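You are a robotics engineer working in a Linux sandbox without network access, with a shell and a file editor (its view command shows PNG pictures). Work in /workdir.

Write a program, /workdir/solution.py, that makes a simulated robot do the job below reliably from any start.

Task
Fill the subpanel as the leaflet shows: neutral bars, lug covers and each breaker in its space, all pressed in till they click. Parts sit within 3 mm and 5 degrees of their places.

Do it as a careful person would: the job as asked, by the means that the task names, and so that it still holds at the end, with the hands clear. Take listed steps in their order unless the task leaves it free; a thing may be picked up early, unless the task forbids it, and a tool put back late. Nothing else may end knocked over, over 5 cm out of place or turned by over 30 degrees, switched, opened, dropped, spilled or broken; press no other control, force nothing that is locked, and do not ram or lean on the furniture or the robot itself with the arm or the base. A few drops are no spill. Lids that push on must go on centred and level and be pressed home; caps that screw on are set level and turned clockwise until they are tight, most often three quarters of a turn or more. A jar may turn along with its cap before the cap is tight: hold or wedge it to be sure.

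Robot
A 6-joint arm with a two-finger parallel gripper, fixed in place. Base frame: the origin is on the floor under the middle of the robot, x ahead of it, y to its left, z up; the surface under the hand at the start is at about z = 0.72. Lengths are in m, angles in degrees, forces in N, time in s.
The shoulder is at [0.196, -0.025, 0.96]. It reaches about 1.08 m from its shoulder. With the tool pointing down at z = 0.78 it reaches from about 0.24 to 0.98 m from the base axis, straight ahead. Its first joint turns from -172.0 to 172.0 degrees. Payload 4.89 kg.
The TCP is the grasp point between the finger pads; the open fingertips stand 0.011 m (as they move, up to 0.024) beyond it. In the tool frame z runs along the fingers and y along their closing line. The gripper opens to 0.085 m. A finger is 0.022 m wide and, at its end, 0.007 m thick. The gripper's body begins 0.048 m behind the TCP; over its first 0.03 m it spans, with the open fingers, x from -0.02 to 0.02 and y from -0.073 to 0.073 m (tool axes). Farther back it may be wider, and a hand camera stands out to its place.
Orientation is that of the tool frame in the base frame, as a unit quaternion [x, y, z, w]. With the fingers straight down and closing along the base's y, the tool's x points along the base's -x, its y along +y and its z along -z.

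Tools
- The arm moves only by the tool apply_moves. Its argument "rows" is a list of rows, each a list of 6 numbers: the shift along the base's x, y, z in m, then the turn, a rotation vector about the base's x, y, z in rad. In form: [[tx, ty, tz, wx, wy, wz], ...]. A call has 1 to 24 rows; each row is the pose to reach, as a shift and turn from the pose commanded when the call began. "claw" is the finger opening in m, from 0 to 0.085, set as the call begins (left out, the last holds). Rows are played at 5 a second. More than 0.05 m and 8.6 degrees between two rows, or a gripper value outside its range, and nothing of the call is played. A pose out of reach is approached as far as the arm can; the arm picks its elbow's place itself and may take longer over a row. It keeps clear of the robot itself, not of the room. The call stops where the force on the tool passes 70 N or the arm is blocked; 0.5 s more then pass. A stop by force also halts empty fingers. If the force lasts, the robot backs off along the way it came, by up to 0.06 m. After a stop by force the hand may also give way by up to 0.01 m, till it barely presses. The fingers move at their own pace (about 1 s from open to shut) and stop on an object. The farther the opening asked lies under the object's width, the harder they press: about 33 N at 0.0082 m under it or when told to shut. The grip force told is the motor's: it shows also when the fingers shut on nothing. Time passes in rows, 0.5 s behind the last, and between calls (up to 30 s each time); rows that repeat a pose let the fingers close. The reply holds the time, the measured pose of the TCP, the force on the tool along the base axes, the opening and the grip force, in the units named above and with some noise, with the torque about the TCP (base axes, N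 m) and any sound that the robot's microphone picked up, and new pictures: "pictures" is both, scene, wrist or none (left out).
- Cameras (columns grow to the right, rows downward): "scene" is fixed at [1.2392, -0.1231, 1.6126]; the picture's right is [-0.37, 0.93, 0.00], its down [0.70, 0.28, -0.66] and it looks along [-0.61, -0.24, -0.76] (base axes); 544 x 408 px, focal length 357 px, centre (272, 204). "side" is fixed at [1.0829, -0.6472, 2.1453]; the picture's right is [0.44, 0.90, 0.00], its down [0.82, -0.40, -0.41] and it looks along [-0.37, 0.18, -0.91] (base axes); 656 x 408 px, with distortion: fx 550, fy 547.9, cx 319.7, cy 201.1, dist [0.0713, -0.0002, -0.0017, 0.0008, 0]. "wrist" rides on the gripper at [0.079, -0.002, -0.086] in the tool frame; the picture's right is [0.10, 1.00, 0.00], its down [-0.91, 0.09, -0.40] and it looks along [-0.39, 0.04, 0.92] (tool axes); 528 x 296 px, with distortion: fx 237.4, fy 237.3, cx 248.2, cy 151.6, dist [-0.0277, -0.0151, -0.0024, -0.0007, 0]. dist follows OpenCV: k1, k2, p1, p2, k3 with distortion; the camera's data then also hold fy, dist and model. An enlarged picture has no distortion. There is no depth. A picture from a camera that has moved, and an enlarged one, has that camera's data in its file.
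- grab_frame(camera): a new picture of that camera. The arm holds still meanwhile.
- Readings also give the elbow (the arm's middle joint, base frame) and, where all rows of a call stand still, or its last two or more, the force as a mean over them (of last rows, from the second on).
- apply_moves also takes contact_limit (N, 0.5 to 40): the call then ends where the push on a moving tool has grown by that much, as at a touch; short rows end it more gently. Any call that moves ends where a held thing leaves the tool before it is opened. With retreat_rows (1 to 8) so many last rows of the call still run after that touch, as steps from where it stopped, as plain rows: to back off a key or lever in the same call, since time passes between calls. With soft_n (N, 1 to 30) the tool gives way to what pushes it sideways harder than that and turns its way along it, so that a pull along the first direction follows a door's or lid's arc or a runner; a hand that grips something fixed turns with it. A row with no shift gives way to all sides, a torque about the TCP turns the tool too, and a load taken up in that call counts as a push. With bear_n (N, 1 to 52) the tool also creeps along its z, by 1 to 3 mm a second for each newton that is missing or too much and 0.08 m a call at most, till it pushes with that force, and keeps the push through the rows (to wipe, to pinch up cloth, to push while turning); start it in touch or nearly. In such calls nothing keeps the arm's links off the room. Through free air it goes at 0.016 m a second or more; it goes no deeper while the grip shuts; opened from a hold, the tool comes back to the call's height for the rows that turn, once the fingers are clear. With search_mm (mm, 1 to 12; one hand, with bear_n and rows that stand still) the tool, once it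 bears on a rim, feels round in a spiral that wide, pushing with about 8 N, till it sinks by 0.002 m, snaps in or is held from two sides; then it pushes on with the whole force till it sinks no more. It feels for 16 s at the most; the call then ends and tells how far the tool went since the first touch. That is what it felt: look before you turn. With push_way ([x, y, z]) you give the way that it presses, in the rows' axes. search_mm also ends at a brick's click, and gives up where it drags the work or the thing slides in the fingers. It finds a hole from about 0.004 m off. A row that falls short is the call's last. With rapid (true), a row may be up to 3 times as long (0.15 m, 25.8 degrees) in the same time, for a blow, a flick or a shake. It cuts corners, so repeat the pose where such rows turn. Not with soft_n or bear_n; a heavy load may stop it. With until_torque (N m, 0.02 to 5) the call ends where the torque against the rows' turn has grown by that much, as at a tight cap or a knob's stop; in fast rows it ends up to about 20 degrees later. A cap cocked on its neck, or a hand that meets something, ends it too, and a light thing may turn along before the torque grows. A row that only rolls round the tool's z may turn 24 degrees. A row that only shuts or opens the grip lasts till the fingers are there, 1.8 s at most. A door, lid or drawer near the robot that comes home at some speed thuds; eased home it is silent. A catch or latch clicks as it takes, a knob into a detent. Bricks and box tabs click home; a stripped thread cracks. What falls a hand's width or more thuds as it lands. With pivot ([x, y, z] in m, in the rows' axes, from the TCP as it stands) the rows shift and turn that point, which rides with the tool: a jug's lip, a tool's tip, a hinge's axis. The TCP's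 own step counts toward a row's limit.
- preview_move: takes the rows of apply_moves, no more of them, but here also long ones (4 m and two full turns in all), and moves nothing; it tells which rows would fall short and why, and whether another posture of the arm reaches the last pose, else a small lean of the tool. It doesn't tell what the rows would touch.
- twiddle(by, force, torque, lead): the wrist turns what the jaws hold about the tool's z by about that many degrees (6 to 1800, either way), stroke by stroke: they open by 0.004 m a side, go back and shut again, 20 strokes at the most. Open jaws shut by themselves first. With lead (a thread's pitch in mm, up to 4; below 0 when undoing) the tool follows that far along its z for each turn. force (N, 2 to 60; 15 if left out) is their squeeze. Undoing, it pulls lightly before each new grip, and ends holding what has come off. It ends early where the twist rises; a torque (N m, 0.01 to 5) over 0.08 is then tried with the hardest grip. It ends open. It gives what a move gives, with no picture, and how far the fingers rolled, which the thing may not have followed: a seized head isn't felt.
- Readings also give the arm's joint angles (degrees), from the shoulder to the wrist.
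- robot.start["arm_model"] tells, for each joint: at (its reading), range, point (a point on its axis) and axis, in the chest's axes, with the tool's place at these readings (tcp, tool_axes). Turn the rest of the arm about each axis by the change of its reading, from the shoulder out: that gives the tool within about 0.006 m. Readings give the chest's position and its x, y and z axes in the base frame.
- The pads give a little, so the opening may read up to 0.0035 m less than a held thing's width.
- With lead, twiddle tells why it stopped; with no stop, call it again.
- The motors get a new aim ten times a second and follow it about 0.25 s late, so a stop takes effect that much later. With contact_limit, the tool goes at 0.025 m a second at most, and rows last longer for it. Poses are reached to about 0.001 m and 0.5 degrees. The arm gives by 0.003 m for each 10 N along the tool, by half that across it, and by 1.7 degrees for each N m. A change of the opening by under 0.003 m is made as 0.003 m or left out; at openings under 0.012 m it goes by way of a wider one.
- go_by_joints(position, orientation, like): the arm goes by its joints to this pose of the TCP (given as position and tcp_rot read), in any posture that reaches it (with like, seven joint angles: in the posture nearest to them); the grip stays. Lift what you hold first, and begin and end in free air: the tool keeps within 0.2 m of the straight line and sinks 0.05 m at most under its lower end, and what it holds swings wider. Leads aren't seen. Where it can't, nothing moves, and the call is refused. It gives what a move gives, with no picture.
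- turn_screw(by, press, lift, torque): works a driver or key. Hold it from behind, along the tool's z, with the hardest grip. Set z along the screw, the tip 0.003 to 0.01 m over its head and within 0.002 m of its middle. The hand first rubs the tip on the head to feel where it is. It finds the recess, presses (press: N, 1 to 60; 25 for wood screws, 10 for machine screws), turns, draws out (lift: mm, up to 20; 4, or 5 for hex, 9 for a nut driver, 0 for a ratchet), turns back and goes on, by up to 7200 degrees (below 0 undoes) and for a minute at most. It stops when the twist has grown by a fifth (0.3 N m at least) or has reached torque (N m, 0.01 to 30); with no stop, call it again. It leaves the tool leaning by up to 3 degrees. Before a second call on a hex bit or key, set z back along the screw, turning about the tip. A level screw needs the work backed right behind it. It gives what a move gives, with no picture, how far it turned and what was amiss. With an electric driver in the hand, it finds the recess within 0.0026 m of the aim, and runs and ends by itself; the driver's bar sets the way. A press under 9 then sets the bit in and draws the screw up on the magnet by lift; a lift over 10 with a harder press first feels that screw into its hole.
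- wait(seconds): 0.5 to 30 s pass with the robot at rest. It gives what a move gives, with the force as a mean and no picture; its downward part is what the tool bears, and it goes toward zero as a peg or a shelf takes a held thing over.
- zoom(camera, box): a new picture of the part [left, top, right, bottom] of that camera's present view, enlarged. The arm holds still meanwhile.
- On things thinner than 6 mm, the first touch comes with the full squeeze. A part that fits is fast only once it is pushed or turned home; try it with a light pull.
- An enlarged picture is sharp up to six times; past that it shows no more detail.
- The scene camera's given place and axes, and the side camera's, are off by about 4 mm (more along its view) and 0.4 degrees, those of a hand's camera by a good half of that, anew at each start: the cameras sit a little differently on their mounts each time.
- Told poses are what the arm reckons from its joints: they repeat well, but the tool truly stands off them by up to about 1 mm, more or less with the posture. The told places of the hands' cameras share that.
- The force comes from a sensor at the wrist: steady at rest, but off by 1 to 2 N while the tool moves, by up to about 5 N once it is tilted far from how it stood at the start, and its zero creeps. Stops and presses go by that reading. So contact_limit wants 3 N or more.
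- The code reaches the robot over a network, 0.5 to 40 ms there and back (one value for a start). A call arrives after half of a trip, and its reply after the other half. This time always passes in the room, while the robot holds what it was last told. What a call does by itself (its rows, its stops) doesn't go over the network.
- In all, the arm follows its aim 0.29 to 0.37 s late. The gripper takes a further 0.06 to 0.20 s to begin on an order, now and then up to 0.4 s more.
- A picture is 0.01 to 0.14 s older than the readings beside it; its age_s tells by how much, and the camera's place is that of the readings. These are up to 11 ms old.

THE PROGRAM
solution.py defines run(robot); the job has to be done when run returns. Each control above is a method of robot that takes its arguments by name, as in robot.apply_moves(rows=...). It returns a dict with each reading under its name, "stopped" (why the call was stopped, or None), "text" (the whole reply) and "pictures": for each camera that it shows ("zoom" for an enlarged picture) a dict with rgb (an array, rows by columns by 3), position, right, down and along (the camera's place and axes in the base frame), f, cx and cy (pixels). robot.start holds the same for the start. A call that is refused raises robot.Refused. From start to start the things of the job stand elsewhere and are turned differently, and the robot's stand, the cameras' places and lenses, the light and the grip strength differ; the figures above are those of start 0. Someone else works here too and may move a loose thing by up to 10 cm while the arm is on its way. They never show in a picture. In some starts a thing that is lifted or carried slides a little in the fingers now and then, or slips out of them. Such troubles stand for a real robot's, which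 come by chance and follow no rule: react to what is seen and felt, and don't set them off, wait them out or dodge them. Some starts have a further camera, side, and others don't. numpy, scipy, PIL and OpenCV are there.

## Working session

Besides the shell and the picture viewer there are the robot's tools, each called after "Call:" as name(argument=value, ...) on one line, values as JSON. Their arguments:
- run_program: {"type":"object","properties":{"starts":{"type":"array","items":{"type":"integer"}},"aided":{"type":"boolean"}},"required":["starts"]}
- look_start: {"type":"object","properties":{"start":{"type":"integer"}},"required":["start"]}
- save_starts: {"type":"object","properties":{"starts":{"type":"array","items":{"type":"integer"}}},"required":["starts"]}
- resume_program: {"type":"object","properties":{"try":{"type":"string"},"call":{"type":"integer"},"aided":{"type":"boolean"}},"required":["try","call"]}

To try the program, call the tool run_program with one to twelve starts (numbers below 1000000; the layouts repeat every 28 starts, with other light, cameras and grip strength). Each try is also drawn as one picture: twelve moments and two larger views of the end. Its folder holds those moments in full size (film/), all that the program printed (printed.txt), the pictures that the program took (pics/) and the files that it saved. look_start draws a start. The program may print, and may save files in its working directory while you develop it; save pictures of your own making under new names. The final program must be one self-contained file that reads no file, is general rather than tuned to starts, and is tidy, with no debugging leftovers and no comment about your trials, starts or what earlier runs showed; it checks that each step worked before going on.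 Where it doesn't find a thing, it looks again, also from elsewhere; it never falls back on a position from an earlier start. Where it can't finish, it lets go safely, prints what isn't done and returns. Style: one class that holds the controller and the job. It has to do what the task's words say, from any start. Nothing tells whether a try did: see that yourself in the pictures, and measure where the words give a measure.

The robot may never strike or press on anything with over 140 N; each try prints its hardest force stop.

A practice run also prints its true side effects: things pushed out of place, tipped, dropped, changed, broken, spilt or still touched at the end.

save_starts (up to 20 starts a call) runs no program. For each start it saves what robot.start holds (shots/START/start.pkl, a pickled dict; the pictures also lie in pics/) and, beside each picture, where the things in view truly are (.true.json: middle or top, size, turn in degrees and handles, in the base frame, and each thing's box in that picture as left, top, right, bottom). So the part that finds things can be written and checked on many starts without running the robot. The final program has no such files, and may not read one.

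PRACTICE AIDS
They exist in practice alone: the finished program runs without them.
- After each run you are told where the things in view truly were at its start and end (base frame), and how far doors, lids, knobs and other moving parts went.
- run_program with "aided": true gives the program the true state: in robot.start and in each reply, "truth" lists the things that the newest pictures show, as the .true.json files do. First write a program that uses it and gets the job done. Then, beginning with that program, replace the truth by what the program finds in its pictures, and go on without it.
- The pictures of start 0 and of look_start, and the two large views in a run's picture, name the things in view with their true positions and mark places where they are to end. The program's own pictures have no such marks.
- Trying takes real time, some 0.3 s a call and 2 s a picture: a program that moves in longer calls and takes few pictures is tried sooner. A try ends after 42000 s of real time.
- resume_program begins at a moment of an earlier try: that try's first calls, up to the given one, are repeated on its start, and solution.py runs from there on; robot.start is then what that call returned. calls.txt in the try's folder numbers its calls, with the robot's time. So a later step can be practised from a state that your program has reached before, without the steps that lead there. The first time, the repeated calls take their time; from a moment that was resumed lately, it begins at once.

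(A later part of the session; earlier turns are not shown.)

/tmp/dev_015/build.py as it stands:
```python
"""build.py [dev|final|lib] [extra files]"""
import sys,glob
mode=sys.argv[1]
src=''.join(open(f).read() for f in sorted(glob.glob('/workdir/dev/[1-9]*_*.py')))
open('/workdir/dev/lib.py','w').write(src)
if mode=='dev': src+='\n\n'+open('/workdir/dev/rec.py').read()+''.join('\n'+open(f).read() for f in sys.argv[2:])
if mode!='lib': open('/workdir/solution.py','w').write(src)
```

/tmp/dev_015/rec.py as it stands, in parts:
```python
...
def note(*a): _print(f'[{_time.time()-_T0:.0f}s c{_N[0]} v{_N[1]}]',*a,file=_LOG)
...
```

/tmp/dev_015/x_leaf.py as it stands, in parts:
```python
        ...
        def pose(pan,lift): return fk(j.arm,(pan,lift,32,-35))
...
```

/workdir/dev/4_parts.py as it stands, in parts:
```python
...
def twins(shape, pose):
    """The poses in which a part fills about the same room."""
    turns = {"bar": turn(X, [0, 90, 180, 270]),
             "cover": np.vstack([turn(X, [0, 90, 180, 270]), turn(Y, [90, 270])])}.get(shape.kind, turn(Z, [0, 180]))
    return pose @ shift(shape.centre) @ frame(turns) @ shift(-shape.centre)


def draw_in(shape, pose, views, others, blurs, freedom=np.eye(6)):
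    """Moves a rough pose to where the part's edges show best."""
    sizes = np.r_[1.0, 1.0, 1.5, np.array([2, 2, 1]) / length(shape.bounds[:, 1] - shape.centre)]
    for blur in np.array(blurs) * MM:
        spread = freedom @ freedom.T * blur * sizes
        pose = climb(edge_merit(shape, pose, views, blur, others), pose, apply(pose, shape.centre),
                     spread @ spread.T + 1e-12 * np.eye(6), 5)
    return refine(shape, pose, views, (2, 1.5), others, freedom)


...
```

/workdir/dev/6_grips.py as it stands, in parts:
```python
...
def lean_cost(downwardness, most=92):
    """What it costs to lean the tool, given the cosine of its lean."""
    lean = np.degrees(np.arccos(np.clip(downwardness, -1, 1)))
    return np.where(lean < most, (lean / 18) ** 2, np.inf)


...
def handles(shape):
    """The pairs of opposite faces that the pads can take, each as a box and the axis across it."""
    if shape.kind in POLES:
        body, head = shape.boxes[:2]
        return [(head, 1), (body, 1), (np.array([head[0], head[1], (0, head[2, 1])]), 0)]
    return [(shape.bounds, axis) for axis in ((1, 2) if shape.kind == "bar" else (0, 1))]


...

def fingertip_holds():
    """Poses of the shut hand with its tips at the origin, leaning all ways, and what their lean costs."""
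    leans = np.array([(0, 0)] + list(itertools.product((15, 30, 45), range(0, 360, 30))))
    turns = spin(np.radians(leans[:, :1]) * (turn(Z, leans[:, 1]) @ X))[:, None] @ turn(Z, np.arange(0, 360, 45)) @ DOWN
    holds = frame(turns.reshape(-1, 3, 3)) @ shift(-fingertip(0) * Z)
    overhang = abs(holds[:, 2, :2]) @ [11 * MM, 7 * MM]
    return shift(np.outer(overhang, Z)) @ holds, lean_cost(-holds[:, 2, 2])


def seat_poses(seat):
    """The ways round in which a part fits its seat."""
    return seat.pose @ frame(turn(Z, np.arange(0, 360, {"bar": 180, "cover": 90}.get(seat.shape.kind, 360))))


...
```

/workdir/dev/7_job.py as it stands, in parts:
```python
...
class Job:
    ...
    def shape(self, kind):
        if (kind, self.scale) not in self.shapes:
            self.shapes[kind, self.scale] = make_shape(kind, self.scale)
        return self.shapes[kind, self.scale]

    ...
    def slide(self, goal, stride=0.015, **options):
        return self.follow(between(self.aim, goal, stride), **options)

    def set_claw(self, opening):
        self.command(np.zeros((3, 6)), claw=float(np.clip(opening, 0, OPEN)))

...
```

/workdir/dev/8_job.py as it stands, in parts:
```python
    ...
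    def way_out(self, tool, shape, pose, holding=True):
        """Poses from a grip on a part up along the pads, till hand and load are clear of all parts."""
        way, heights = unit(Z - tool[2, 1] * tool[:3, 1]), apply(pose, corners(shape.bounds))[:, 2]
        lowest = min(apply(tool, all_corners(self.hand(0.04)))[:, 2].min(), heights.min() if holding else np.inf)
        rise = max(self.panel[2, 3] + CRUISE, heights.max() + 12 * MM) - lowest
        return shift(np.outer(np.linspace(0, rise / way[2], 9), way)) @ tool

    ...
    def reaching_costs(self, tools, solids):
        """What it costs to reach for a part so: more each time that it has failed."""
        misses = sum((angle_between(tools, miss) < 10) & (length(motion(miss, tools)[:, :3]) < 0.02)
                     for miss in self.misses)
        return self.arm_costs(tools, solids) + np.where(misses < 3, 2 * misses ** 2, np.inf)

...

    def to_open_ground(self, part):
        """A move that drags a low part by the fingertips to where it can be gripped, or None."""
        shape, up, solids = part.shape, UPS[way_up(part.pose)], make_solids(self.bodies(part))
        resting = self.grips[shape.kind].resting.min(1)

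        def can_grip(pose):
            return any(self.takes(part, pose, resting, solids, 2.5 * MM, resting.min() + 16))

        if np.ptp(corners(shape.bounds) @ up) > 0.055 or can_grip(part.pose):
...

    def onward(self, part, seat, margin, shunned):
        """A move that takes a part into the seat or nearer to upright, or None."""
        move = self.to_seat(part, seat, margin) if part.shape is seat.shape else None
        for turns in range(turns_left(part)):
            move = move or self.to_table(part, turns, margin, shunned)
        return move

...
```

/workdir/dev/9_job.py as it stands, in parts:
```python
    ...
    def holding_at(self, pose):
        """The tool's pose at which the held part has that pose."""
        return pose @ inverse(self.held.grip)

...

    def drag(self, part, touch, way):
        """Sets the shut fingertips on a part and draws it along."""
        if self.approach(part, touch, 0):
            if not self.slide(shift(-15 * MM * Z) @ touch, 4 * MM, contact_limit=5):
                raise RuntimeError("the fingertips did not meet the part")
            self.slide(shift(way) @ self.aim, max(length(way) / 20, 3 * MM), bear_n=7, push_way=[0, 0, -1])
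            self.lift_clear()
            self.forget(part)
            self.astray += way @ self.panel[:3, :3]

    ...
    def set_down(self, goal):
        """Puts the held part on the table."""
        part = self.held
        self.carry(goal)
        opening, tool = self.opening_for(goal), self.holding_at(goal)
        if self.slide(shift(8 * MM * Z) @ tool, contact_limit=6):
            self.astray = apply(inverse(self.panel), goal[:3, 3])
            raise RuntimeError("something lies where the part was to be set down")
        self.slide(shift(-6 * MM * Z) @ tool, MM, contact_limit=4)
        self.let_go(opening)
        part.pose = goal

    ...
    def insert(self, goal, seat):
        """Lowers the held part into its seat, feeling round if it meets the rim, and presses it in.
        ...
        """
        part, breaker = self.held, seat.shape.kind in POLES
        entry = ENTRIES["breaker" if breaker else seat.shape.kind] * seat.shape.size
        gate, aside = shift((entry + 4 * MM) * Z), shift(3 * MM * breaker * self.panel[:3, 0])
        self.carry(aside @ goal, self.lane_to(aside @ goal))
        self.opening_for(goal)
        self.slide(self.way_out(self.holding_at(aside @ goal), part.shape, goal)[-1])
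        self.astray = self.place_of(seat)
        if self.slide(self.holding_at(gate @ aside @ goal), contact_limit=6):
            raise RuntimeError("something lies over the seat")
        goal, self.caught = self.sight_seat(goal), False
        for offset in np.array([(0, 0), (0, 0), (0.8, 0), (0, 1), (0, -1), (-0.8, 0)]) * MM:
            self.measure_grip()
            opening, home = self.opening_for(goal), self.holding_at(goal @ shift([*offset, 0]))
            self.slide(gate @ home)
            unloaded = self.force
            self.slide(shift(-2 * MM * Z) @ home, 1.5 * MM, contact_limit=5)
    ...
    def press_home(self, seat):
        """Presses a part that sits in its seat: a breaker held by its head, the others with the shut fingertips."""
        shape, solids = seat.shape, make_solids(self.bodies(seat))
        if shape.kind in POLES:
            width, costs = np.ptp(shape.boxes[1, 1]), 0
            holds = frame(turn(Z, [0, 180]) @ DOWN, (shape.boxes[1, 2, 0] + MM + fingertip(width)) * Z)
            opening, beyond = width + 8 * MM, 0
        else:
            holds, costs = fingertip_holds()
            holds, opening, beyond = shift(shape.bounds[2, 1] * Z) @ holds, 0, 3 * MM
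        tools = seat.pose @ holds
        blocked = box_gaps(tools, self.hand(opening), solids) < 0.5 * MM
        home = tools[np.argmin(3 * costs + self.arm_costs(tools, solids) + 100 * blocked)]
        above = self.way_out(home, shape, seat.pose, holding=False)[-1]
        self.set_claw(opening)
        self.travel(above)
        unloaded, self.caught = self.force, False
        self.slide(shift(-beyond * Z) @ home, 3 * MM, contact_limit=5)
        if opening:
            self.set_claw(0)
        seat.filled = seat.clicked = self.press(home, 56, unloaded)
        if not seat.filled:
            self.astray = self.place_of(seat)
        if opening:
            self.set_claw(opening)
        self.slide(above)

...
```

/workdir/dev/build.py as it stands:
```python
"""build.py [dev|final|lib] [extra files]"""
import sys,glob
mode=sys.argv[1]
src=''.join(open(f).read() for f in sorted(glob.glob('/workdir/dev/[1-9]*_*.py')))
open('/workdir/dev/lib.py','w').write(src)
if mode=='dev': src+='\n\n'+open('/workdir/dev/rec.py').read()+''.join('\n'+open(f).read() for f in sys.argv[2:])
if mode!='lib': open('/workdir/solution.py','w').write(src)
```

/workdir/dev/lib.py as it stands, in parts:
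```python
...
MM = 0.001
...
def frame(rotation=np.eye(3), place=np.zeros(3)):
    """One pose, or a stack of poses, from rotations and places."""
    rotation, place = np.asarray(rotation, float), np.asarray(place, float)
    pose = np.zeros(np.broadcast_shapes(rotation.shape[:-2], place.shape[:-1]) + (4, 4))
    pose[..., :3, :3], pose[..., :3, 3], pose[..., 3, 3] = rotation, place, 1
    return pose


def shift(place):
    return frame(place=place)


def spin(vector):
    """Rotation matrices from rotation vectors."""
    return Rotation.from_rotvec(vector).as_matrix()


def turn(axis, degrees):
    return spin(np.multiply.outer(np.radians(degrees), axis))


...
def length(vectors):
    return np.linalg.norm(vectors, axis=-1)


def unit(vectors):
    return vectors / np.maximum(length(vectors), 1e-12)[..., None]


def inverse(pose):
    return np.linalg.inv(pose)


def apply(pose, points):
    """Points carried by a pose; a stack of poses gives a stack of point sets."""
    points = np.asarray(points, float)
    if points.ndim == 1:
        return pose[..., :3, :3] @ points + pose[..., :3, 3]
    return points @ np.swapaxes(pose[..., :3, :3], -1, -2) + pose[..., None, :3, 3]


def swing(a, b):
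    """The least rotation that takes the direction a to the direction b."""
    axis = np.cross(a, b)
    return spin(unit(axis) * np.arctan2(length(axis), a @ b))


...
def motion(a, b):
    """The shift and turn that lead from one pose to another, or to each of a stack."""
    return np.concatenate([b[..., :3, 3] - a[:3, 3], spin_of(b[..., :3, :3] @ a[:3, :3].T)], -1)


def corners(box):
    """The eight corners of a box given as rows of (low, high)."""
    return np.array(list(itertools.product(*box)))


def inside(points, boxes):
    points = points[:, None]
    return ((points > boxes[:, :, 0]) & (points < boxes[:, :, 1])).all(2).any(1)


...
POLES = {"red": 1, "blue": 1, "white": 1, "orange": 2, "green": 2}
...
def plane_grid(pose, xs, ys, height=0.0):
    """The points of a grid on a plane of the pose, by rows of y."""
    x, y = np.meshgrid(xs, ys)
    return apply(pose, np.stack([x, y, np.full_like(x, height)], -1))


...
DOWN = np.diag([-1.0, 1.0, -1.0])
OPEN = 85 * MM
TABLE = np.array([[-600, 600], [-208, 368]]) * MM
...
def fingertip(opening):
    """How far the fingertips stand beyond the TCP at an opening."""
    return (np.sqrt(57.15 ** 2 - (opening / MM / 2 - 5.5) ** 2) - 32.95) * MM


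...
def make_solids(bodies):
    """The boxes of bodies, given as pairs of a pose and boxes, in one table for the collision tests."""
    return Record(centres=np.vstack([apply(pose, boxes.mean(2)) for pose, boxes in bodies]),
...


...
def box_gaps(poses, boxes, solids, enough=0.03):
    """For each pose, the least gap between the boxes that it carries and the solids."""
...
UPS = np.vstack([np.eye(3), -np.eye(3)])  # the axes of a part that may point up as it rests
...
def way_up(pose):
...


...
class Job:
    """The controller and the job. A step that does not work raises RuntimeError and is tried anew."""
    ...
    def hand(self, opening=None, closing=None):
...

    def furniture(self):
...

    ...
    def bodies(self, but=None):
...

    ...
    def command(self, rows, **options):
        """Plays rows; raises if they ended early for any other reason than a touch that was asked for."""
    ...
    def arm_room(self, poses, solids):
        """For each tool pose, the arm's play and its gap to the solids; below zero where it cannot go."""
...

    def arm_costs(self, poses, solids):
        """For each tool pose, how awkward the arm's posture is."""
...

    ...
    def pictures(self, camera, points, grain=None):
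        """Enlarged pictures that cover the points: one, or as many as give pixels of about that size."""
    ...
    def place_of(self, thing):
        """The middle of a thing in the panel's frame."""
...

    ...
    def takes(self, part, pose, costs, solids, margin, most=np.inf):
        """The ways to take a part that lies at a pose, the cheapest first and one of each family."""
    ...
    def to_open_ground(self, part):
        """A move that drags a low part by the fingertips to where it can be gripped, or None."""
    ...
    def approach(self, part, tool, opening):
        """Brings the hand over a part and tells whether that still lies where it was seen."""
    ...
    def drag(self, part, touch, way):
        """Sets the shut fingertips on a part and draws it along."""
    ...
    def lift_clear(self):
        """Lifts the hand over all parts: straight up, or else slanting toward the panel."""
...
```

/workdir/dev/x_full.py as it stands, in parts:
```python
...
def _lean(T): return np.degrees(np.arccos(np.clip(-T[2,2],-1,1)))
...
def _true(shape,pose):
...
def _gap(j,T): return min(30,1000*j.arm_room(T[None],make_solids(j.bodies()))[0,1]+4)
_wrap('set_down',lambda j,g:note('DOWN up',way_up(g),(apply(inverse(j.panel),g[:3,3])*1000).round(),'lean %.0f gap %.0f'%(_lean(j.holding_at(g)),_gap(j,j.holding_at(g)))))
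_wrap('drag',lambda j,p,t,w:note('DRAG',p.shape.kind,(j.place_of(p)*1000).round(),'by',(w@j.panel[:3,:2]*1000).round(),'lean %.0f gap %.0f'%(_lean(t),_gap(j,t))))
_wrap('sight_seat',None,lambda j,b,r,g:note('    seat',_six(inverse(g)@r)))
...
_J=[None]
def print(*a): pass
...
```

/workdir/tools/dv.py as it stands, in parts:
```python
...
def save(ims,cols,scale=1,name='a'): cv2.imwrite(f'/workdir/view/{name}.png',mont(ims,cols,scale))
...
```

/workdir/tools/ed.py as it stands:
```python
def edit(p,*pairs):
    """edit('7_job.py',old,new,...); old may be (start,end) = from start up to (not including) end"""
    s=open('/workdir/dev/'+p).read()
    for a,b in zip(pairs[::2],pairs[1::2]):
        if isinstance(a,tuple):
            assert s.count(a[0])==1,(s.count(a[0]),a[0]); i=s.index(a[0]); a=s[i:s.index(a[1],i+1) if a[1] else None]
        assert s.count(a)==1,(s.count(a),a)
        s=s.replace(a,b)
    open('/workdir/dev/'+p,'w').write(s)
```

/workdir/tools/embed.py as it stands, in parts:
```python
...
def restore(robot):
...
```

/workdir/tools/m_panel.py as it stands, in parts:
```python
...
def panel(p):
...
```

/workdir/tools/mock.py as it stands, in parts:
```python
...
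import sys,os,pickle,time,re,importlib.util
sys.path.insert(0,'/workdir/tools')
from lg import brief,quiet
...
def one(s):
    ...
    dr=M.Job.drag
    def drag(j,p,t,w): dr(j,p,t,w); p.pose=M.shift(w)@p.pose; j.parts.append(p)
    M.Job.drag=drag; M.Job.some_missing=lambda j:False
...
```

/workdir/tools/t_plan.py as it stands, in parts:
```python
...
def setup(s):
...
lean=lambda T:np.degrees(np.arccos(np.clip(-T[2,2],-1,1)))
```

```bash
cd /workdir && cat > /tmp/e.py <<'EOF'
import sys; sys.path.insert(0,'/workdir/tools')
from ed import edit
edit('6_grips.py',
"""        return [(head, 1), (body, 1), (np.array([head[0], head[1], (0, head[2, 1])]), 0)]
    return [(shape.bounds, axis) for axis in ((1, 2) if shape.kind == "bar" else (0, 1))]
""","""        shoulders = [(np.array([body[0], sorted(ends), body[2]]), 2) for ends in zip(head[1], body[1])]
        return [(head, 1), (body, 1), (np.array([head[0], head[1], (0, head[2, 1])]), 0)] + shoulders
    return [(shape.bounds, axis) for axis in ((1, 2) if shape.kind == "bar" else (0, 1, 2))]
""")
edit('4_parts.py',
("    turns = {\"bar\": turn(X, [0, 90, 180, 270]),","def draw_in"),
'''    turns = {"bar": turn(X, [0, 90, 180, 270]),
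             "cover": np.vstack([turn(X, [0, 90, 180, 270]), turn(Y, [90, 270])])}.get(shape.kind, turn(Z, [0, 180]))
    if shape.kind in POLES and pose[2, 2] < 0.9:
        turns = np.vstack([turns, turn(X, 180) @ turns])
    middle = shape.boxes[0].mean(1) if shape.kind in POLES else shape.centre
    return pose @ shift(middle) @ frame(turns) @ shift(-middle)


''')
edit('7_job.py',
"""    def set_claw(self, opening):""",
'''    def obstructed(self, goal):
        """Goes straight to a pose and tells whether something is in the way; a single jolt does not count."""
        return all(self.slide(goal, contact_limit=6) for _ in range(2))

    def set_claw(self, opening):''')
edit('9_job.py',
"if self.slide(shift(8 * MM * Z) @ tool, contact_limit=6):","if self.obstructed(shift(8 * MM * Z) @ tool):",
"if self.slide(self.holding_at(gate @ aside @ goal), contact_limit=6):","if self.obstructed(self.holding_at(gate @ aside @ goal)):")
EOF
python3 /tmp/e.py && python3 dev/build.py dev dev/x_full.py && cat tools/t_plan.py && time (echo 2 5 9 12 23 25 6 10 21 4 | xargs -n1 -P2 python3 tools/mock.py)
```

```text
import sys; sys.path.insert(0,'/workdir/tools')
from dv import *
def setup(s):
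    if s in SURVEYS:
        S=state(f'011_start{s}'); S['panel']=shift(S['scale']*MM*Z)@S['panel']; j=job(S); j.leaflet=j.panel@LEAFLET
        found=pickle.load(open(f'/workdir/runs/011_start{s}/found.pkl','rb'))
    else:
        S=state(f'013_start{s}'); j=job(S); found=[(p.shape.kind,p.pose) for p in j.parts]
    j.shapes={}
    seats=seats_for([dict(o='orange',r='red',w='white',b='blue',g='green')[c] for c in 'oorrwbbrbwrbgg'])
    j.seats=[Record(shape=j.shape(k),pose=j.panel@shift(np.array(p)*j.scale*MM),filled=False,clicked=False) for k,p in seats]
    j.grips={k:make_grips(j.shape(k),j.bracket[:3,3]) for k in dict(seats)}
    j.parts=[Record(shape=j.shape(k),pose=P) for k,P in found]
    j.parts=[p for p in j.parts if j.place_of(p)[2]<.045]
    return j
lean=lambda T:np.degrees(np.arccos(np.clip(-T[2,2],-1,1)))
5 16/16 4s c308 . ba^4@-28,9w17>^4@-50,4 ba^4@-50,4L15w17>^3@-34,25L75 ba^3@-34,24L60w11g15>SL30 co^2@-37,7L15w26+12>SL15 co^2@43,12L17w26>SL15... wh^0@35,18L36w72+6>^0@45,20L30 wh^0@46,23L30w72+13>^2@46,23L60..... DRAGwhite@-41,-15 by [4 70]L30g19 wh^0@-41,-8L15w42g19>^2@-50,18L75....
2 16/16 5s c321 ba^4@-28,7L15w18>^0@47,25L75 ba^0@47,24L60w12>SL30 ba^1@29,10L15w18+12>^0@40,25L75 ba^0@41,26L30w12>^2@47,24L60 ba^2@47,24L15w12>SL15 co^2@-42,7L15w27>SL15 co^2@40,16L15w27>SL15... wh^2@-26,-11w44g17>S... bl^2@38,-11w44g18>S DRAGwhite@-45,-14 by [-8 70]L30 wh^0@-45,-7L15w76+9g14>^0@-44,23L15 wh^0@-47,24L45w76+9>^2@-51,7L45. re^2@-32,-11L14w25>^2@-51,7L15...
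12 16/16 4s c338 .. co^2@-38,9L15w27>SL15 co^3@26,20L15w27+12g16>^3@47,23L15 co^3@47,24L30w27>^2@41,24L60 co^2@41,24L15w27>SL15.. re^2@32,-11w43g19>S wh^2@-26,-11L15w24+12>^2@-47,24L15... re^0@45,12L5w75+10>^2@47,24L75.. wh^0@-44,-10L30w41g18>^0@-40,27L30 wh^0@-41,24L45w75+10>^2@-47,24L45. re^2@38,-11L15w24>^2@47,24L15. bl^2@-32,-11L15w24>^2@-47,24L15..
9 16/16 5s c363 ba^2@-28,9w11g19>S ba^1@34,10L30w17+6>^0@46,23L60 ba^0@46,24L30w11>^2@40,24L60 ba^2@40,24L15w11>SL15 co^2@-36,5L15w25>SL15 co^3@27,19L15w25>^3@48,24L15 co^3@47,24L60w25>SL30.. re^2@-31,-10w41g16>S.... bl^0@-42,9L45w72+13>^2@-50,18L45. DRAGwhite@-43,-13 by [4 40]L30g16 wh^0@-43,-9L11w39g13>^0@-43,22L15 wh^0@-46,23L45w72+13>^2@-50,18L45. re^0@44,12L63w72+6>^2@46,23L45. bl^0@24,-4w39+6>^0@44,20 bl^0@46,23L45w72+13>^2@46,23L45. gr^0@27,3L45w72+13>^2@46,23L45.
23 16/16 4s c330 ba^4@-31,14L15w17>^3@45,23L75 ba^3@46,23L75w11>SL15 ba^1@27,11L30w17+6>^0@48,17L60 ba^0@49,17L75w11>SL15 co^2@-44,-2L15w25>SL15 co^0@38,17L15w22>^0@45,22L15 co^0@46,23L60w25>SL30....... bl^0@-43,4L24w72+13g14>^2@-50,4L45 bl^2@-50,4w41g18>S wh^2@-36,-10L15w23g17>^2@-50,7L15. re^0@34,15L45w72+13>^2@46,23L45. bl^2@-31,-10L15w23>^2@-50,7L15..
25 16/16 6s c349 .. co^2@-42,8w26+12>Sg18 co^5@27,22L45w26>^1@47,25L45 co^1@46,24L45w26>^2@47,24L45 co^2@47,24L15w26>SL15.. re^0@39,12L30w74+11g14>^2@50,19L60. wh^2@-26,-10w43g13>S.. re^2@26,-10L15w24+12>^2@-46,24L15. bl^2@37,-10L30w24g15>^2@50,7L30 bl^2@50,7w43g19>S DRAGwhite@-42,-13 by [-45 54]L30g19 wh^0@-46,-8L15w41g15>^0@-43,24L15 wh^0@-47,24L45w74+11>^2@-46,24L45. re^2@32,-10L15w24>^2@50,7L15 re^2@50,7w43g19>S bl^2@-38,-7L15w74+11>^2@-46,24L15..
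6 16/16 4s c326 .. co^2@-40,12L15w27+12>SL15 co^2@27,16L15w27>SL15...... re^0@41,13L47w75+10>^2@47,24L45. bl^2@-32,-11L14w25+12>^2@-47,24L15. wh^0@-45,-9L39w41>^1@-26,22L45 wh^1@-29,24L60w25>^2@-41,24L30. re^2@-26,-11L15w25>^2@-47,24L15. bl^0@-43,5w75+10>^0@-44,26 bl^0@-47,24L30w75+10>^2@-41,24L60..
10 16/16 3s c312 .. co^2@-36,13L15w27>SL15... re^2@-26,-11L15w25+12>^2@-47,24L15. wh^2@-38,-11L15w25+12>^2@-47,24L15.. bl^2@26,-11w44g15>S re^2@19,-16L15w44>^2@47,24L15 re^2@47,24w44g15>S. wh^2@32,-11L15w25>^2@47,24L15 wh^2@47,24w44g16>S re^2@-32,-11L15w25>^2@-47,24L15. bl^0@-43,10L15w75+10>^2@-41,24L75..
21 16/16 4s c315 . ba^2@28,11w11g19>S. co^4@30,18L15w21+6>^4@-45,22L15 co^4@-46,22L60w25>SL30... wh^0@-40,-14L30w71+14>^2@-49,17L60..... wh^0@45,15L31w71+6>^2@47,23L60. re^0@35,18L12w71+14>^0@45,19L15 re^0@46,22L45w71+14>^2@46,22L45. bl^0@-43,-1L31w71+6>^2@-49,17L45..
4 16/16 3s c309 . ba^1@-29,11L30w18>^3@-45,24L60 ba^3@-46,24L75w12>SL15. co^3@26,18L15w22g18>^3@46,25L15 co^3@46,24L60w26g13>SL30........ wh^0@-42,-13L30w43g12>^2@-50,19L60. re^0@-39,8L30w74+11>^2@-50,19L60.. gr^0@27,4L45w74+11>^2@46,24L45.
real	1m4.805s
user	2m3.028s
sys	0m2.572s
```

```bash
cd /workdir && cat > /tmp/a.py <<'EOF'
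import sys; sys.path.insert(0,'/workdir/tools')
from t_plan import *
ims=[]
for s in (2,5,9,25,12,4):
    j=setup(s); p=min((p for p in j.parts if p.shape.kind=='white'),key=lambda p:j.place_of(p)[0]); solids=make_solids(j.bodies(p))
    xs,ys=np.arange(-.58,-.28,.005),np.arange(-.22,0.0,.005)
    leans=np.array([(0,0)]+list(itertools.product((15,30,45,60),range(0,360,30))))
    T=(spin(np.radians(leans[:,:1])*(turn(Z,leans[:,1])@X))@turn(Z,-90)@DOWN)
    G=plane_grid(j.panel,xs,ys,0.005).reshape(-1,3)
    fur=make_solids(j.furniture()[1:])
    best=np.full(len(G),-1.)
    for R_ in T:
        P=frame(R_,G-R_[:,2]*fingertip(0)); r=j.arm_room(P,fur); g=np.where(r[:,0]>.001,r[:,1],-1); best=np.maximum(best,g)
    best=best.reshape(len(ys),len(xs)); im=np.zeros(best.shape+(3,),np.uint8); im[best>.001]=(0,120,200); im[best>.008]=(0,150,0)
    im=cv2.resize(im,None,fx=8,fy=8,interpolation=cv2.INTER_NEAREST)
    def px(q): return np.int32((apply(inverse(j.panel),q)[:,:2]-[xs[0],ys[0]])/.005*8+4)
    for pose,boxes in j.bodies():
        for b in boxes: cv2.polylines(im,[cv2.convexHull(px(apply(pose,corners(b))))],True,(255,255,255),1)
    ims.append(im[::-1].copy())
    g=j.grips['white']
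    for j.least_gap in (.008,.004,.001):
        print(s,j.least_gap,[(round(t.width*1000),round(lean(p.pose@t.hold))) for t in itertools.islice(j.takes(p,p.pose,g.resting.min(1),solids,MM),4)],end=' | ')
    print(np.degrees(np.arccos(abs(p.pose[2,0]))).round())
save(ims,3,1)
EOF
python3 /tmp/a.py
```

```text
2 0.008 [] | 2 0.004 [] | 2 0.001 [] | 0.0
5 0.008 [] | 5 0.004 [] | 5 0.001 [(40, 30), (40, 30)] | 0.0
9 0.008 [] | 9 0.004 [(39, 22)] | 9 0.001 [(39, 22), (39, 36)] | 14.0
25 0.008 [] | 25 0.004 [] | 25 0.001 [] | 0.0
12 0.008 [(41, 30), (41, 30)] | 12 0.004 [(41, 30), (41, 30)] | 12 0.001 [(41, 30), (41, 30), (41, 15), (41, 15)] | 0.0
4 0.008 [(41, 15), (41, 0), (41, 15), (41, 0)] | 4 0.004 [(41, 15), (41, 0), (41, 15), (41, 0)] | 4 0.001 [(41, 15), (41, 0), (41, 15), (41, 0)] | 0.0
```

View /workdir/view/a.png

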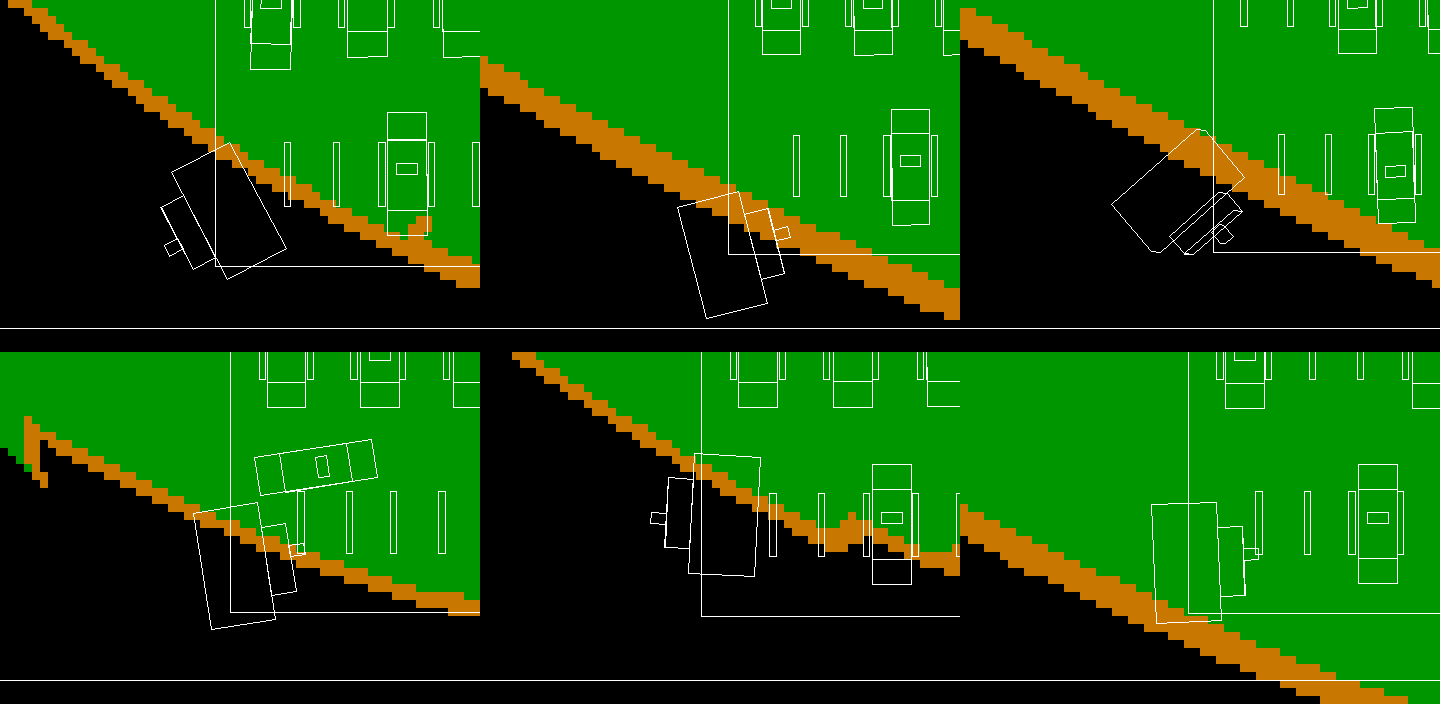

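```bash
cd /workdir
python3 tools/embed.py 018_start37 603 && cat > dev/x_drag.py <<'EOF'
def run(robot):
    j=_J[0]=restore(robot); j.tag='x'
    p=[p for p in j.parts if p.shape.kind=='white'][0]
    got={}
    Job.drag=lambda j,p,t,w: got.update(t=t,w=w)
    j.least_gap=.008; j.to_open_ground(p)(); t,w=got['t'],unit(got['w'])
    def where():
        j.pictures('wrist',apply(p.pose,corners(p.shape.bounds+[-.03,.03]))); return _true(p.shape,p.pose)
    j.approach(p,t,0); f0=j.force; note('f0',f0,'lean',_lean(t),'toolx',t[:3,0]@j.panel[:3,:3],'w',w@j.panel[:3,:3])
    j.slide(shift(-15*MM*Z)@t,4*MM,contact_limit=5); A=np.column_stack([w,np.cross(Z,w),Z]); T0=j.tool
    note('touch',(j.force-f0)@A,where())
    for N in (7,15,25):
        j.command(np.zeros((6,6)),bear_n=N,push_way=[0,0,-1]); note('N',N,(j.force-f0)@A,motion(T0,j.tool)[:3]@A*1000)
        for k in range(3):
            j.slide(shift(5*MM*w)@j.aim,1*MM,bear_n=N,push_way=[0,0,-1]); note('  ',(j.force-f0)@A,motion(T0,j.tool)[:3]@A*1000,where())
    j.lift_clear()
EOF
python3 dev/build.py dev dev/x_full.py dev/x_state.py dev/x_drag.py
```

```text
call 603
```

Call:
resume_program(try="018_start37", call=603, aided=true)

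```text
start 37: the program ran to its end; ended at 1012 s after 28 calls; force stops 0; side effects: none; picture: runs/019_start37/film.png
truly, at the start (base frame, m): neutral bar middle [0.227, -0.573, 0.743], turned 85.0 degrees; neutral bar middle [0.621, -0.077, 0.74], turned -11.0 degrees; yellow lug cover middle [0.206, -0.66, 0.745], turned -62.0 degrees; yellow lug cover middle [0.503, -0.084, 0.733], turned 70.0 degrees; orange double breaker middle [0.317, -0.62, 0.767], turned -129.0 degrees; red breaker middle [0.274, -0.672, 0.767], turned 51.0 degrees; red breaker middle [0.698, -0.156, 0.767], turned -129.0 degrees; white breaker middle [0.31, -0.835, 0.743], turned -129.0 degrees; blue breaker middle [0.801, -0.197, 0.767], turned -129.0 degrees; blue breaker middle [0.145, -0.686, 0.746], turned -146.0 degrees; red breaker middle [0.37, -0.721, 0.767], turned 52.0 degrees; blue breaker middle [0.679, -0.25, 0.747], turned -34.0 degrees; white breaker middle [0.765, -0.241, 0.767], turned 51.0 degrees; red breaker middle [0.679, 0.014, 0.739], turned 51.0 degrees; blue breaker middle [0.406, -0.678, 0.767], turned 51.0 degrees; green double breaker middle [0.632, -0.176, 0.758], turned 53.0 degrees
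truly, at the end (base frame, m): neutral bar middle [0.496, -0.532, 0.785], turned 50.0 degrees; neutral bar middle [0.605, -0.402, 0.785], turned -130.0 degrees; yellow lug cover middle [0.336, -0.459, 0.784], turned 50.0 degrees; yellow lug cover middle [0.381, -0.406, 0.783], turned 50.0 degrees; orange double breaker middle [0.392, -0.522, 0.788], turned 50.0 degrees; red breaker middle [0.415, -0.494, 0.788], turned 50.0 degrees; red breaker middle [0.492, -0.403, 0.788], turned 50.0 degrees; white breaker middle [0.303, -0.838, 0.742], turned -130.0 degrees; blue breaker middle [0.476, -0.421, 0.788], turned 50.0 degrees; blue breaker middle [0.507, -0.384, 0.788], turned 50.0 degrees; red breaker middle [0.43, -0.476, 0.788], turned 50.0 degrees; blue breaker middle [0.678, -0.249, 0.747], turned -34.0 degrees; white breaker middle [0.445, -0.458, 0.788], turned 50.0 degrees; red breaker middle [0.681, 0.016, 0.739], turned 50.0 degrees; blue breaker middle [0.461, -0.439, 0.788], turned 50.0 degrees; green double breaker middle [0.632, -0.175, 0.758], turned 66.0 degrees
```

```bash
cd /workdir && cat runs/019_start37/log.txt | cut -c1-170
```

```text
[905s c4 v1]     fit approach white sup 0.75 p0.83 n202 (0.3 1.2 -0.3|-0.1 0.0 -0.0) w0.0 true [-0.7  0.6 -1.2]
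[905s c4 v1] f0 [-1.3 -0.7  1.6] lean 29.999999999999993 toolx [ 0.98 -0.13 -0.13] w [0.1 1.  0. ]
[909s c6 v2] touch [-0.07 -0.21 -0.5 ] true [-0.5  2.5 -0.2]
[912s c7 v2] N 7 [-0.06 -0.28  3.75] [ 0.28  0.28 -1.2 ]
[916s c9 v3]    [-0.28 -0.14  3.9 ] [ 4.95 -0.14 -3.8 ] true [-0.   3.5 -2.2]
[920s c11 v4]    [-0.07 -0.35 -0.1 ] [ 10.39   0.07 -10.7 ] true [-0.6  4.6 -3.3]
[922s c13 v5]    [0.14 0.14 0.1 ] [ 15.2   -0.49 -19.6 ] true [-0.6  4.6 -3.3]
[925s c14 v5] N 15 [ 2.09 -1.97 10.71] [ 15.06   0.07 -20.8 ]
[929s c16 v6]    [-8.27 -1.77 13.8 ] [ 17.11   0.   -21.  ] true [-0.6  4.6 -3.3]
[934s c18 v7]    [-8.06 -1.7  13.2 ] [ 21.99   0.49 -21.  ] true [-0.6  4.6 -3.3]
[938s c20 v8]    [-7.92  0.42 12.7 ] [ 27.58   0.42 -20.8 ] true [-0.6  4.6 -3.3]
[943s c21 v8] N 25 [-4.95 -2.69 22.1 ] [ 27.65   0.49 -21.  ]
[948s c23 v9]    [-13.58  -1.41  22.7 ] [ 28.99   0.42 -21.1 ] true [-0.6  4.6 -3.3]
[953s c25 v10]    [-10.89   0.57  22.9 ] [ 35.36   0.71 -20.9 ] true [-0.3  3.6 -6.3]
[958s c27 v11]    [-14.14  -0.14  22.9 ] [ 40.16   0.85 -21.2 ] true [-0.4  2.6 -7.3]
```

```bash
cd /workdir && cat > dev/x_drag.py <<'EOF'
def far_holds(opening):
    leans = np.array([(0, 0)] + list(itertools.product((7,14), range(0, 360, 30))))
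    turns = (spin(np.radians(leans[:, :1]) * (turn(Z, leans[:, 1]) @ X))[:, None] @ turn(Z, np.arange(0, 360, 15)) @ DOWN).reshape(-1,3,3)
    out=[]
    for side in (-1,1):
        C=corners([(-11*MM,11*MM),side*(opening/2+np.array([0,7.3*MM])),[fingertip(opening)]])
        h=turns[:,2]@C.T; low=h<h.min(1,keepdims=True)+.5*MM
        out.append(frame(turns)@shift(-(low@C)/low.sum(1)[:,None]))
    return np.concatenate(out)
def run(robot):
    j=_J[0]=restore(robot); j.tag='x'
    p=[p for p in j.parts if p.shape.kind=='white'][0]; j.least_gap=.008; sh=p.shape; up=UPS[way_up(p.pose)]
    solids=make_solids(j.bodies(p)); own=make_solids([(p.pose,sh.boxes)])
    tops=sh.skin[sh.normals@up>.9]; tops=apply(p.pose,tops[tops@up>np.max(tops@up)-.002]); H=far_holds(OPEN)
    for q in tops[np.argsort(length(tops-tops.mean(0)))]:
        T=shift(q)@H; c=j.arm_costs(T,solids)+j.arm_costs(shift(-.005*Z)@T,solids); T=T[np.argsort(c)[:np.isfinite(c).sum()]]
        if len(T):
            T=T[(box_gaps(T,j.hand(OPEN),solids)>.008)&(box_gaps(shift(.003*Z)@T,j.hand(OPEN),own)>0)]
            if len(T): break
    t=T[0]; w=j.panel[:3,:3]@unit(np.array([-.1,1,0])); note('off centre',(q-tops.mean(0))@j.panel[:3,:3]*1000,'gap',_gap(j,t))
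    def where():
        j.pictures('wrist',apply(p.pose,corners(p.shape.bounds+[-.03,.03]))); return _true(p.shape,p.pose)
    j.approach(p,t,OPEN); f0=j.force; note('f0',f0,'lean',_lean(t),'tooly',t[:3,1]@j.panel[:3,:3],'w',w@j.panel[:3,:3])
    j.slide(shift(-8*MM*Z)@t,2*MM,contact_limit=4); A=np.column_stack([w,np.cross(Z,w),Z]); T0=j.tool
    note('touch',(j.force-f0)@A,motion(t,j.tool)[:3]*1000,where())
    for N in (7,12,20):
        j.command(np.zeros((6,6)),bear_n=N,push_way=[0,0,-1]); note('N',N,(j.force-f0)@A,motion(T0,j.tool)[:3]@A*1000)
        for k in range(2):
            j.slide(shift(6*MM*w)@j.aim,1*MM,bear_n=N,push_way=[0,0,-1]); note('  ',(j.force-f0)@A,motion(T0,j.tool)[:3]@A*1000,where(),j.reading['width'])
    j.lift_clear()
EOF
python3 dev/build.py dev dev/x_full.py dev/x_state.py dev/x_drag.py
```

```text
(no output)
```

Call:
resume_program(try="018_start37", call=603, aided=true)

```text
start 37: the program ran to its end; ended at 1016 s after 23 calls; force stops 0; side effects: none; picture: runs/020_start37/film.png
truly, at the start (base frame, m): neutral bar middle [0.227, -0.573, 0.743], turned 85.0 degrees; neutral bar middle [0.621, -0.077, 0.74], turned -11.0 degrees; yellow lug cover middle [0.206, -0.66, 0.745], turned -62.0 degrees; yellow lug cover middle [0.503, -0.084, 0.733], turned 70.0 degrees; orange double breaker middle [0.317, -0.62, 0.767], turned -129.0 degrees; red breaker middle [0.274, -0.672, 0.767], turned 51.0 degrees; red breaker middle [0.698, -0.156, 0.767], turned -129.0 degrees; white breaker middle [0.31, -0.835, 0.743], turned -129.0 degrees; blue breaker middle [0.801, -0.197, 0.767], turned -129.0 degrees; blue breaker middle [0.145, -0.686, 0.746], turned -146.0 degrees; red breaker middle [0.37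, -0.721, 0.767], turned 52.0 degrees; blue breaker middle [0.679, -0.25, 0.747], turned -34.0 degrees; white breaker middle [0.765, -0.241, 0.767], turned 51.0 degrees; red breaker middle [0.679, 0.014, 0.739], turned 51.0 degrees; blue breaker middle [0.406, -0.678, 0.767], turned 51.0 degrees; green double breaker middle [0.632, -0.176, 0.758], turned 53.0 degrees
truly, at the end (base frame, m): neutral bar middle [0.499, -0.535, 0.785], turned 50.0 degrees; neutral bar middle [0.607, -0.404, 0.785], turned -130.0 degrees; yellow lug cover middle [0.338, -0.463, 0.784], turned 50.0 degrees; yellow lug cover middle [0.383, -0.409, 0.783], turned 50.0 degrees; orange double breaker middle [0.395, -0.525, 0.788], turned 50.0 degrees; red breaker middle [0.418, -0.497, 0.788], turned 51.0 degrees; red breaker middle [0.494, -0.405, 0.788], turned 50.0 degrees; white breaker middle [0.278, -0.818, 0.742], turned -129.0 degrees; blue breaker middle [0.478, -0.424, 0.788], turned 51.0 degrees; blue breaker middle [0.509, -0.387, 0.788], turned 51.0 degrees; red breaker middle [0.433, -0.479, 0.788], turned 50.0 degrees; blue breaker middle [0.679, -0.25, 0.747], turned -34.0 degrees; white breaker middle [0.448, -0.461, 0.788], turned 50.0 degrees; red breaker middle [0.68, 0.014, 0.739], turned 51.0 degrees; blue breaker middle [0.463, -0.442, 0.788], turned 51.0 degrees; green double breaker middle [0.632, -0.176, 0.758], turned 67.0 degrees
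```

```bash
cd /workdir && cat runs/020_start37/log.txt | cut -c1-170
```

```text
[12s c0 v0] off centre [10.49 30.23  2.63] gap 13.454890242677042
[22s c4 v1]     fit approach white sup 0.67 p0.83 n182 (0.4 1.5 -0.4|-0.4 0.1 -0.1) w85.1 true [-0.8  0.3 -1.1]
[22s c4 v1] f0 [-1.1 -0.5  0.8] lean 14.000000000000027 tooly [ 0.78  0.62 -0.12] w [-0.1  1.   0. ]
[29s c7 v2] touch [0.61 0.17 1.6 ] [-0.32 -0.09 -0.06] true [-0.6  1.3 -1. ]
[33s c8 v2] N 7 [0.09 0.22 4.6 ] [ 0.28 -0.06 -0.9 ]
[38s c10 v3]    [-1.69  0.92  5.  ] [ 5.46  0.63 -1.2 ] true [-0.2 -0.7 -6. ] 0.0851
[42s c12 v4]    [-1.64  1.19  6.3 ] [11.54  0.71 -1.3 ] true [  1.   -3.9 -10.8] 0.0851
[46s c13 v4] N 12 [-1.62  0.51  9.59] [11.37  0.96 -2.2 ]
[50s c15 v5]    [-2.24  2.83 10.  ] [16.75  1.18 -2.2 ] true [  1.4  -6.  -15.8] 0.0856
[55s c17 v6]    [-2.6   3.19 11.4 ] [22.55  1.31 -2.4 ] true [  1.6  -9.  -20.8] 0.0856
[58s c18 v6] N 20 [-2.48  2.54 17.2 ] [21.75  2.7  -3.8 ]
[63s c20 v7]    [-3.19  3.89 17.9 ] [28.46  2.72 -3.7 ] true [  2.1 -11.  -25.7] 0.0856
[69s c22 v8]    [-3.02  2.92 19.5 ] [34.2   3.29 -4.2 ] true [  2.3 -14.  -30.7] 0.0856
```

```bash
cd /workdir
cat > /tmp/e.py <<'EOF'
import sys; sys.path.insert(0,'/workdir/tools')
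from ed import edit
edit('6_grips.py',("def fingertip_holds():","def seat_poses"),
'''def fingertip_holds(opening):
    """Poses of the hand, leaning all ways, in which a fingertip touches down at the origin, and their costs."""
    leans = np.array([(0, 0)] + list(itertools.product((8, 15) if opening else (15, 30, 45), range(0, 360, 30))))
    turns = spin(np.radians(leans[:, :1]) * (turn(Z, leans[:, 1]) @ X))[:, None] @ turn(Z, np.arange(0, 360, 30)) @ DOWN
    turns, half = turns.reshape(-1, 3, 3), np.array([11, 3.65 if opening else 7.3, 0]) * MM
    middle = np.array([0, opening / 2 + half[1] if opening else 0, fingertip(opening)])
    return frame(turns) @ shift(half * np.clip(20 * turns[:, 2], -1, 1) - middle), lean_cost(-turns[:, 2, 2])


''')
edit('8_job.py',("    def to_open_ground(self, part):","    def onward("),
'''    def touches(self, part, opening, solids):
        """Tool poses at which a fingertip rests on a part's top, well inside its edges; the best first."""
        shape, up = part.shape, UPS[way_up(part.pose)]
        tops, (holds, costs) = shape.skin[shape.normals @ up > 0.9], fingertip_holds(opening)
        tops = tops[tops @ up > np.max(tops @ up) - 2 * MM]
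        for aside in UPS[UPS @ up == 0]:
            tops = tops[inside(tops + 3.5 * MM * aside - 2.5 * MM * up, shape.boxes) | (shape.kind not in POLES)]
        tops = apply(part.pose, tops)
        tools = (shift(tops)[:, None] @ holds).reshape(-1, 4, 4)
        costs = np.add.outer(150 * length(tops - tops.mean(0)), costs).ravel() + self.reaching_costs(tools, solids)
        tools, hand = tools[np.argsort(costs)[:min(np.isfinite(costs).sum(), 1500)]], self.hand(opening)
        clear = box_gaps(shift(2 * MM * Z) @ tools, hand, make_solids([(part.pose, shape.boxes)]), MM) > 0
        return tools[clear & (box_gaps(tools, hand, solids, 3 * MM) >= 3 * MM)][:100:5]

    def to_open_ground(self, part):
        """A move that drags a low part by a fingertip to where it can be gripped, or None."""
        shape, up, solids = part.shape, UPS[way_up(part.pose)], make_solids(self.bodies(part))
        resting = self.grips[shape.kind].resting.min(1)

        def can_grip(pose):
            return any(self.takes(part, pose, resting, solids, 2.5 * MM, resting.min() + 16))

        if np.ptp(corners(shape.bounds) @ up) > 0.055 or can_grip(part.pose):
            return None
        touches = [(touch, opening) for opening in (OPEN, 0) for touch in self.touches(part, opening, solids)]
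        for distance, heading in itertools.product((0.04, 0.07, 0.11, 0.16), range(0, 360, 15)):
            way = distance * turn(Z, heading) @ X
            steps = shift(np.outer(np.linspace(0, 1, 9), way))
            gaps, end = box_gaps(shift(2 * MM * Z) @ steps @ part.pose, shape.boxes, solids, 0), steps[-1] @ part.pose
            place = apply(inverse(self.panel) @ end, shape.centre)
            if gaps.min() > gaps[0] - MM and inside(place[None, :2], TABLE[None] + [0.055, -0.055])[0] and can_grip(end):
                for touch, opening in touches:
                    sinking = shift(np.outer(np.linspace(0, -0.012, 9), Z)) @ steps @ touch
                    path = np.concatenate([steps @ touch, self.way_out(touch, shape, part.pose, holding=False)])
                    if (np.isfinite(self.arm_costs(np.concatenate([path, sinking]), solids)).all()
                            and box_gaps(path, self.hand(opening), solids, 3 * MM).min() >= 3 * MM):
                        return lambda: self.drag(part, touch, opening, way)
        return None

''')
edit('9_job.py',
'''    def drag(self, part, touch, way):
        """Sets the shut fingertips on a part and draws it along."""
        if self.approach(part, touch, 0):
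            if not self.slide(shift(-15 * MM * Z) @ touch, 4 * MM, contact_limit=5):
                raise RuntimeError("the fingertips did not meet the part")
            self.slide(shift(way) @ self.aim, max(length(way) / 20, 3 * MM), bear_n=7, push_way=[0, 0, -1])
''','''    def drag(self, part, touch, opening, way):
        """Sets a fingertip on a part and draws it along."""
        hold = inverse(part.pose) @ touch
        if self.approach(part, touch, opening):
            if not self.slide(shift(-15 * MM * Z) @ part.pose @ hold, 4 * MM, contact_limit=5):
                raise RuntimeError("the fingertip did not meet the part")
            self.slide(shift(way) @ self.aim, max(length(way) / 20, 3 * MM), bear_n=9, push_way=[0, 0, -1])
''',"holds, costs = fingertip_holds()","holds, costs = fingertip_holds(0)")
edit('x_full.py',"lambda j,p,t,w:note('DRAG',p.shape.kind,","lambda j,p,t,o,w:note('DRAG',p.shape.kind[:2]+'%d'%(o*1000),")
EOF
python3 /tmp/e.py && sed -i 's/def drag(j,p,t,w): dr(j,p,t,w)/def drag(j,p,t,o,w): dr(j,p,t,o,w)/' tools/mock.py && python3 dev/build.py dev dev/x_full.py && time (echo 2 5 9 25 | xargs -n1 -P2 python3 tools/mock.py | grep -o '^[0-9]* [0-9/]* [0-9]*s\|DRAG.\{110\}')
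```

```text
5 16/16 6s
2 16/16 11s
DRAGwh0@-45,-14 by [-8 70]L30g12 wh^0@-45,-7L15w76+9g14>^0@-44,23L15 wh^0@-47,24L45w76+9>^2@-51,7L45. re^2@-32,-11
9 16/16 7s
DRAGwh0@-43,-13 by [4 40]L30g12 wh^0@-43,-9L11w39g13>^0@-43,22L15 wh^0@-46,23L45w72+13>^2@-50,18L45. re^0@44,12L63
25 16/16 6s
DRAGwh85@-42,-13 by [-45 54]L15g18 wh^0@-46,-8L15w41g15>^0@-43,24L15 wh^0@-47,24L45w74+11>^2@-46,24L45. re^2@32,-1
real	0m33.466s
user	0m59.243s
sys	0m1.493s
```

```bash
cd /workdir && cat > /tmp/a.py <<'EOF'
import sys; sys.path.insert(0,'/workdir/tools')
from t_plan import *
for s in (2,5,9,25):
    j=setup(s); p=min((p for p in j.parts if p.shape.kind=='white'),key=lambda p:j.place_of(p)[0]); fur=make_solids(j.furniture()[1:])
    c=apply(p.pose,p.shape.centre); c[2]=apply(p.pose,corners(p.shape.bounds))[:,2].max() if s!=9 else c[2]+.014; rad=unit((c-j.arm.origin)*[1,1,0]); out=[]
    for L in (0,8,15,22,30,38,45):
        best=(-1,0,0); 
        for a in range(0,360,5):
            R_=spin(np.radians(L)*(turn(Z,a)@np.cross(rad,Z)))@swing(X,rad)@DOWN; d=np.arange(-.15,.05,.002)
            r=j.arm_room(frame(R_,c+d[:,None]*rad-R_[:,2]*fingertip(0)),fur); ok=(r[:,0]>.001)&(r[:,1]>.008)
            if ok.any() and d[ok].max()>best[0]: best=(d[ok].max(),a,r[ok][-1,0])
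        out.append('L%d:%d(a%d p%d)'%(L,best[0]*1000,(best[1]+180)%360-180,best[2]*200))
    print(s,*out)
EOF
python3 /tmp/a.py
```

```text
2 L0:-107(a0 p23) L8:-77(a0 p23) L15:-57(a0 p23) L22:-41(a0 p23) L30:-31(a0 p23) L38:-31(a5 p11) L45:-45(a15 p1)
5 L0:-77(a0 p31) L8:-51(a0 p31) L15:-33(a0 p31) L22:-19(a10 p31) L30:-15(a5 p17) L38:-21(a15 p6) L45:-35(a35 p8)
9 L0:-85(a0 p32) L8:-59(a0 p32) L15:-41(a5 p32) L22:-31(a0 p27) L30:-27(a10 p15) L38:-31(a30 p12) L45:-45(a35 p6)
25 L0:-81(a0 p23) L8:-53(a0 p23) L15:-31(a0 p23) L22:-15(a0 p23) L30:-5(a0 p23) L38:-5(a5 p11) L45:-17(a15 p2)
```

```bash
cd /workdir && cat > /tmp/e.py <<'EOF'
import sys; sys.path.insert(0,'/workdir/tools')
from ed import edit
edit('6_grips.py',"(8, 15) if opening","(7, 11, 15, 20) if opening")
edit('8_job.py',("        tools, hand = tools[np.argsort(costs)[:min(","    def to_open_ground"),
'''        tools, hand = tools[np.argsort(costs)[:np.isfinite(costs).sum()]], self.hand(opening)
        for some in np.array_split(tools, 1 + len(tools) // 200):
            clear = box_gaps(shift(2 * MM * Z) @ some, hand, make_solids([(part.pose, shape.boxes)]), MM) > 0
            yield from some[clear & (box_gaps(some, hand, solids, 3 * MM) >= 3 * MM)]

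''',
"""        touches = [(touch, opening) for opening in (OPEN, 0) for touch in self.touches(part, opening, solids)]
""","""        touches = [(touch, opening) for opening in (OPEN, 0)
                   for touch in itertools.islice(self.touches(part, opening, solids), 0, 90, 3)]
""")
edit('x_full.py',"'by',(w@j.panel[:3,:2]*1000).round(),","'by',(w@j.panel[:3,:2]*1000).round(),'off%.0f'%(1000*length((apply(t,[0,o/2,.01])-apply(p.pose,p.shape.centre))[:2])),")
EOF
python3 /tmp/e.py && python3 dev/build.py dev dev/x_full.py && time (echo 2 5 9 25 | xargs -n1 -P2 python3 tools/mock.py | grep -o '^[0-9]* [0-9/]* [0-9]*s\|DRAG.\{90\}\|wh^0@-4.\{50\}')
```

```text
5 16/16 5s
2 16/16 11s
DRAGwh85@-45,-14 by [-8 70] off35L20g9 wh^0@-45,-7L15w76+9g14>^0@-44,23L15 wh^0@-47,24L45w76+9
9 16/16 6s
DRAGwh85@-43,-13 by [4 40] off22L20g13 wh^0@-43,-9L11w39g13>^0@-43,22L15 wh^0@-46,23L45w72+13>
25 16/16 5s
DRAGwh85@-42,-13 by [-45 54] off31L20 wh^0@-46,-8L15w41g15>^0@-43,24L15 wh^0@-47,24L45w74+11>^
real	0m29.630s
user	0m53.052s
sys	0m1.270s
```

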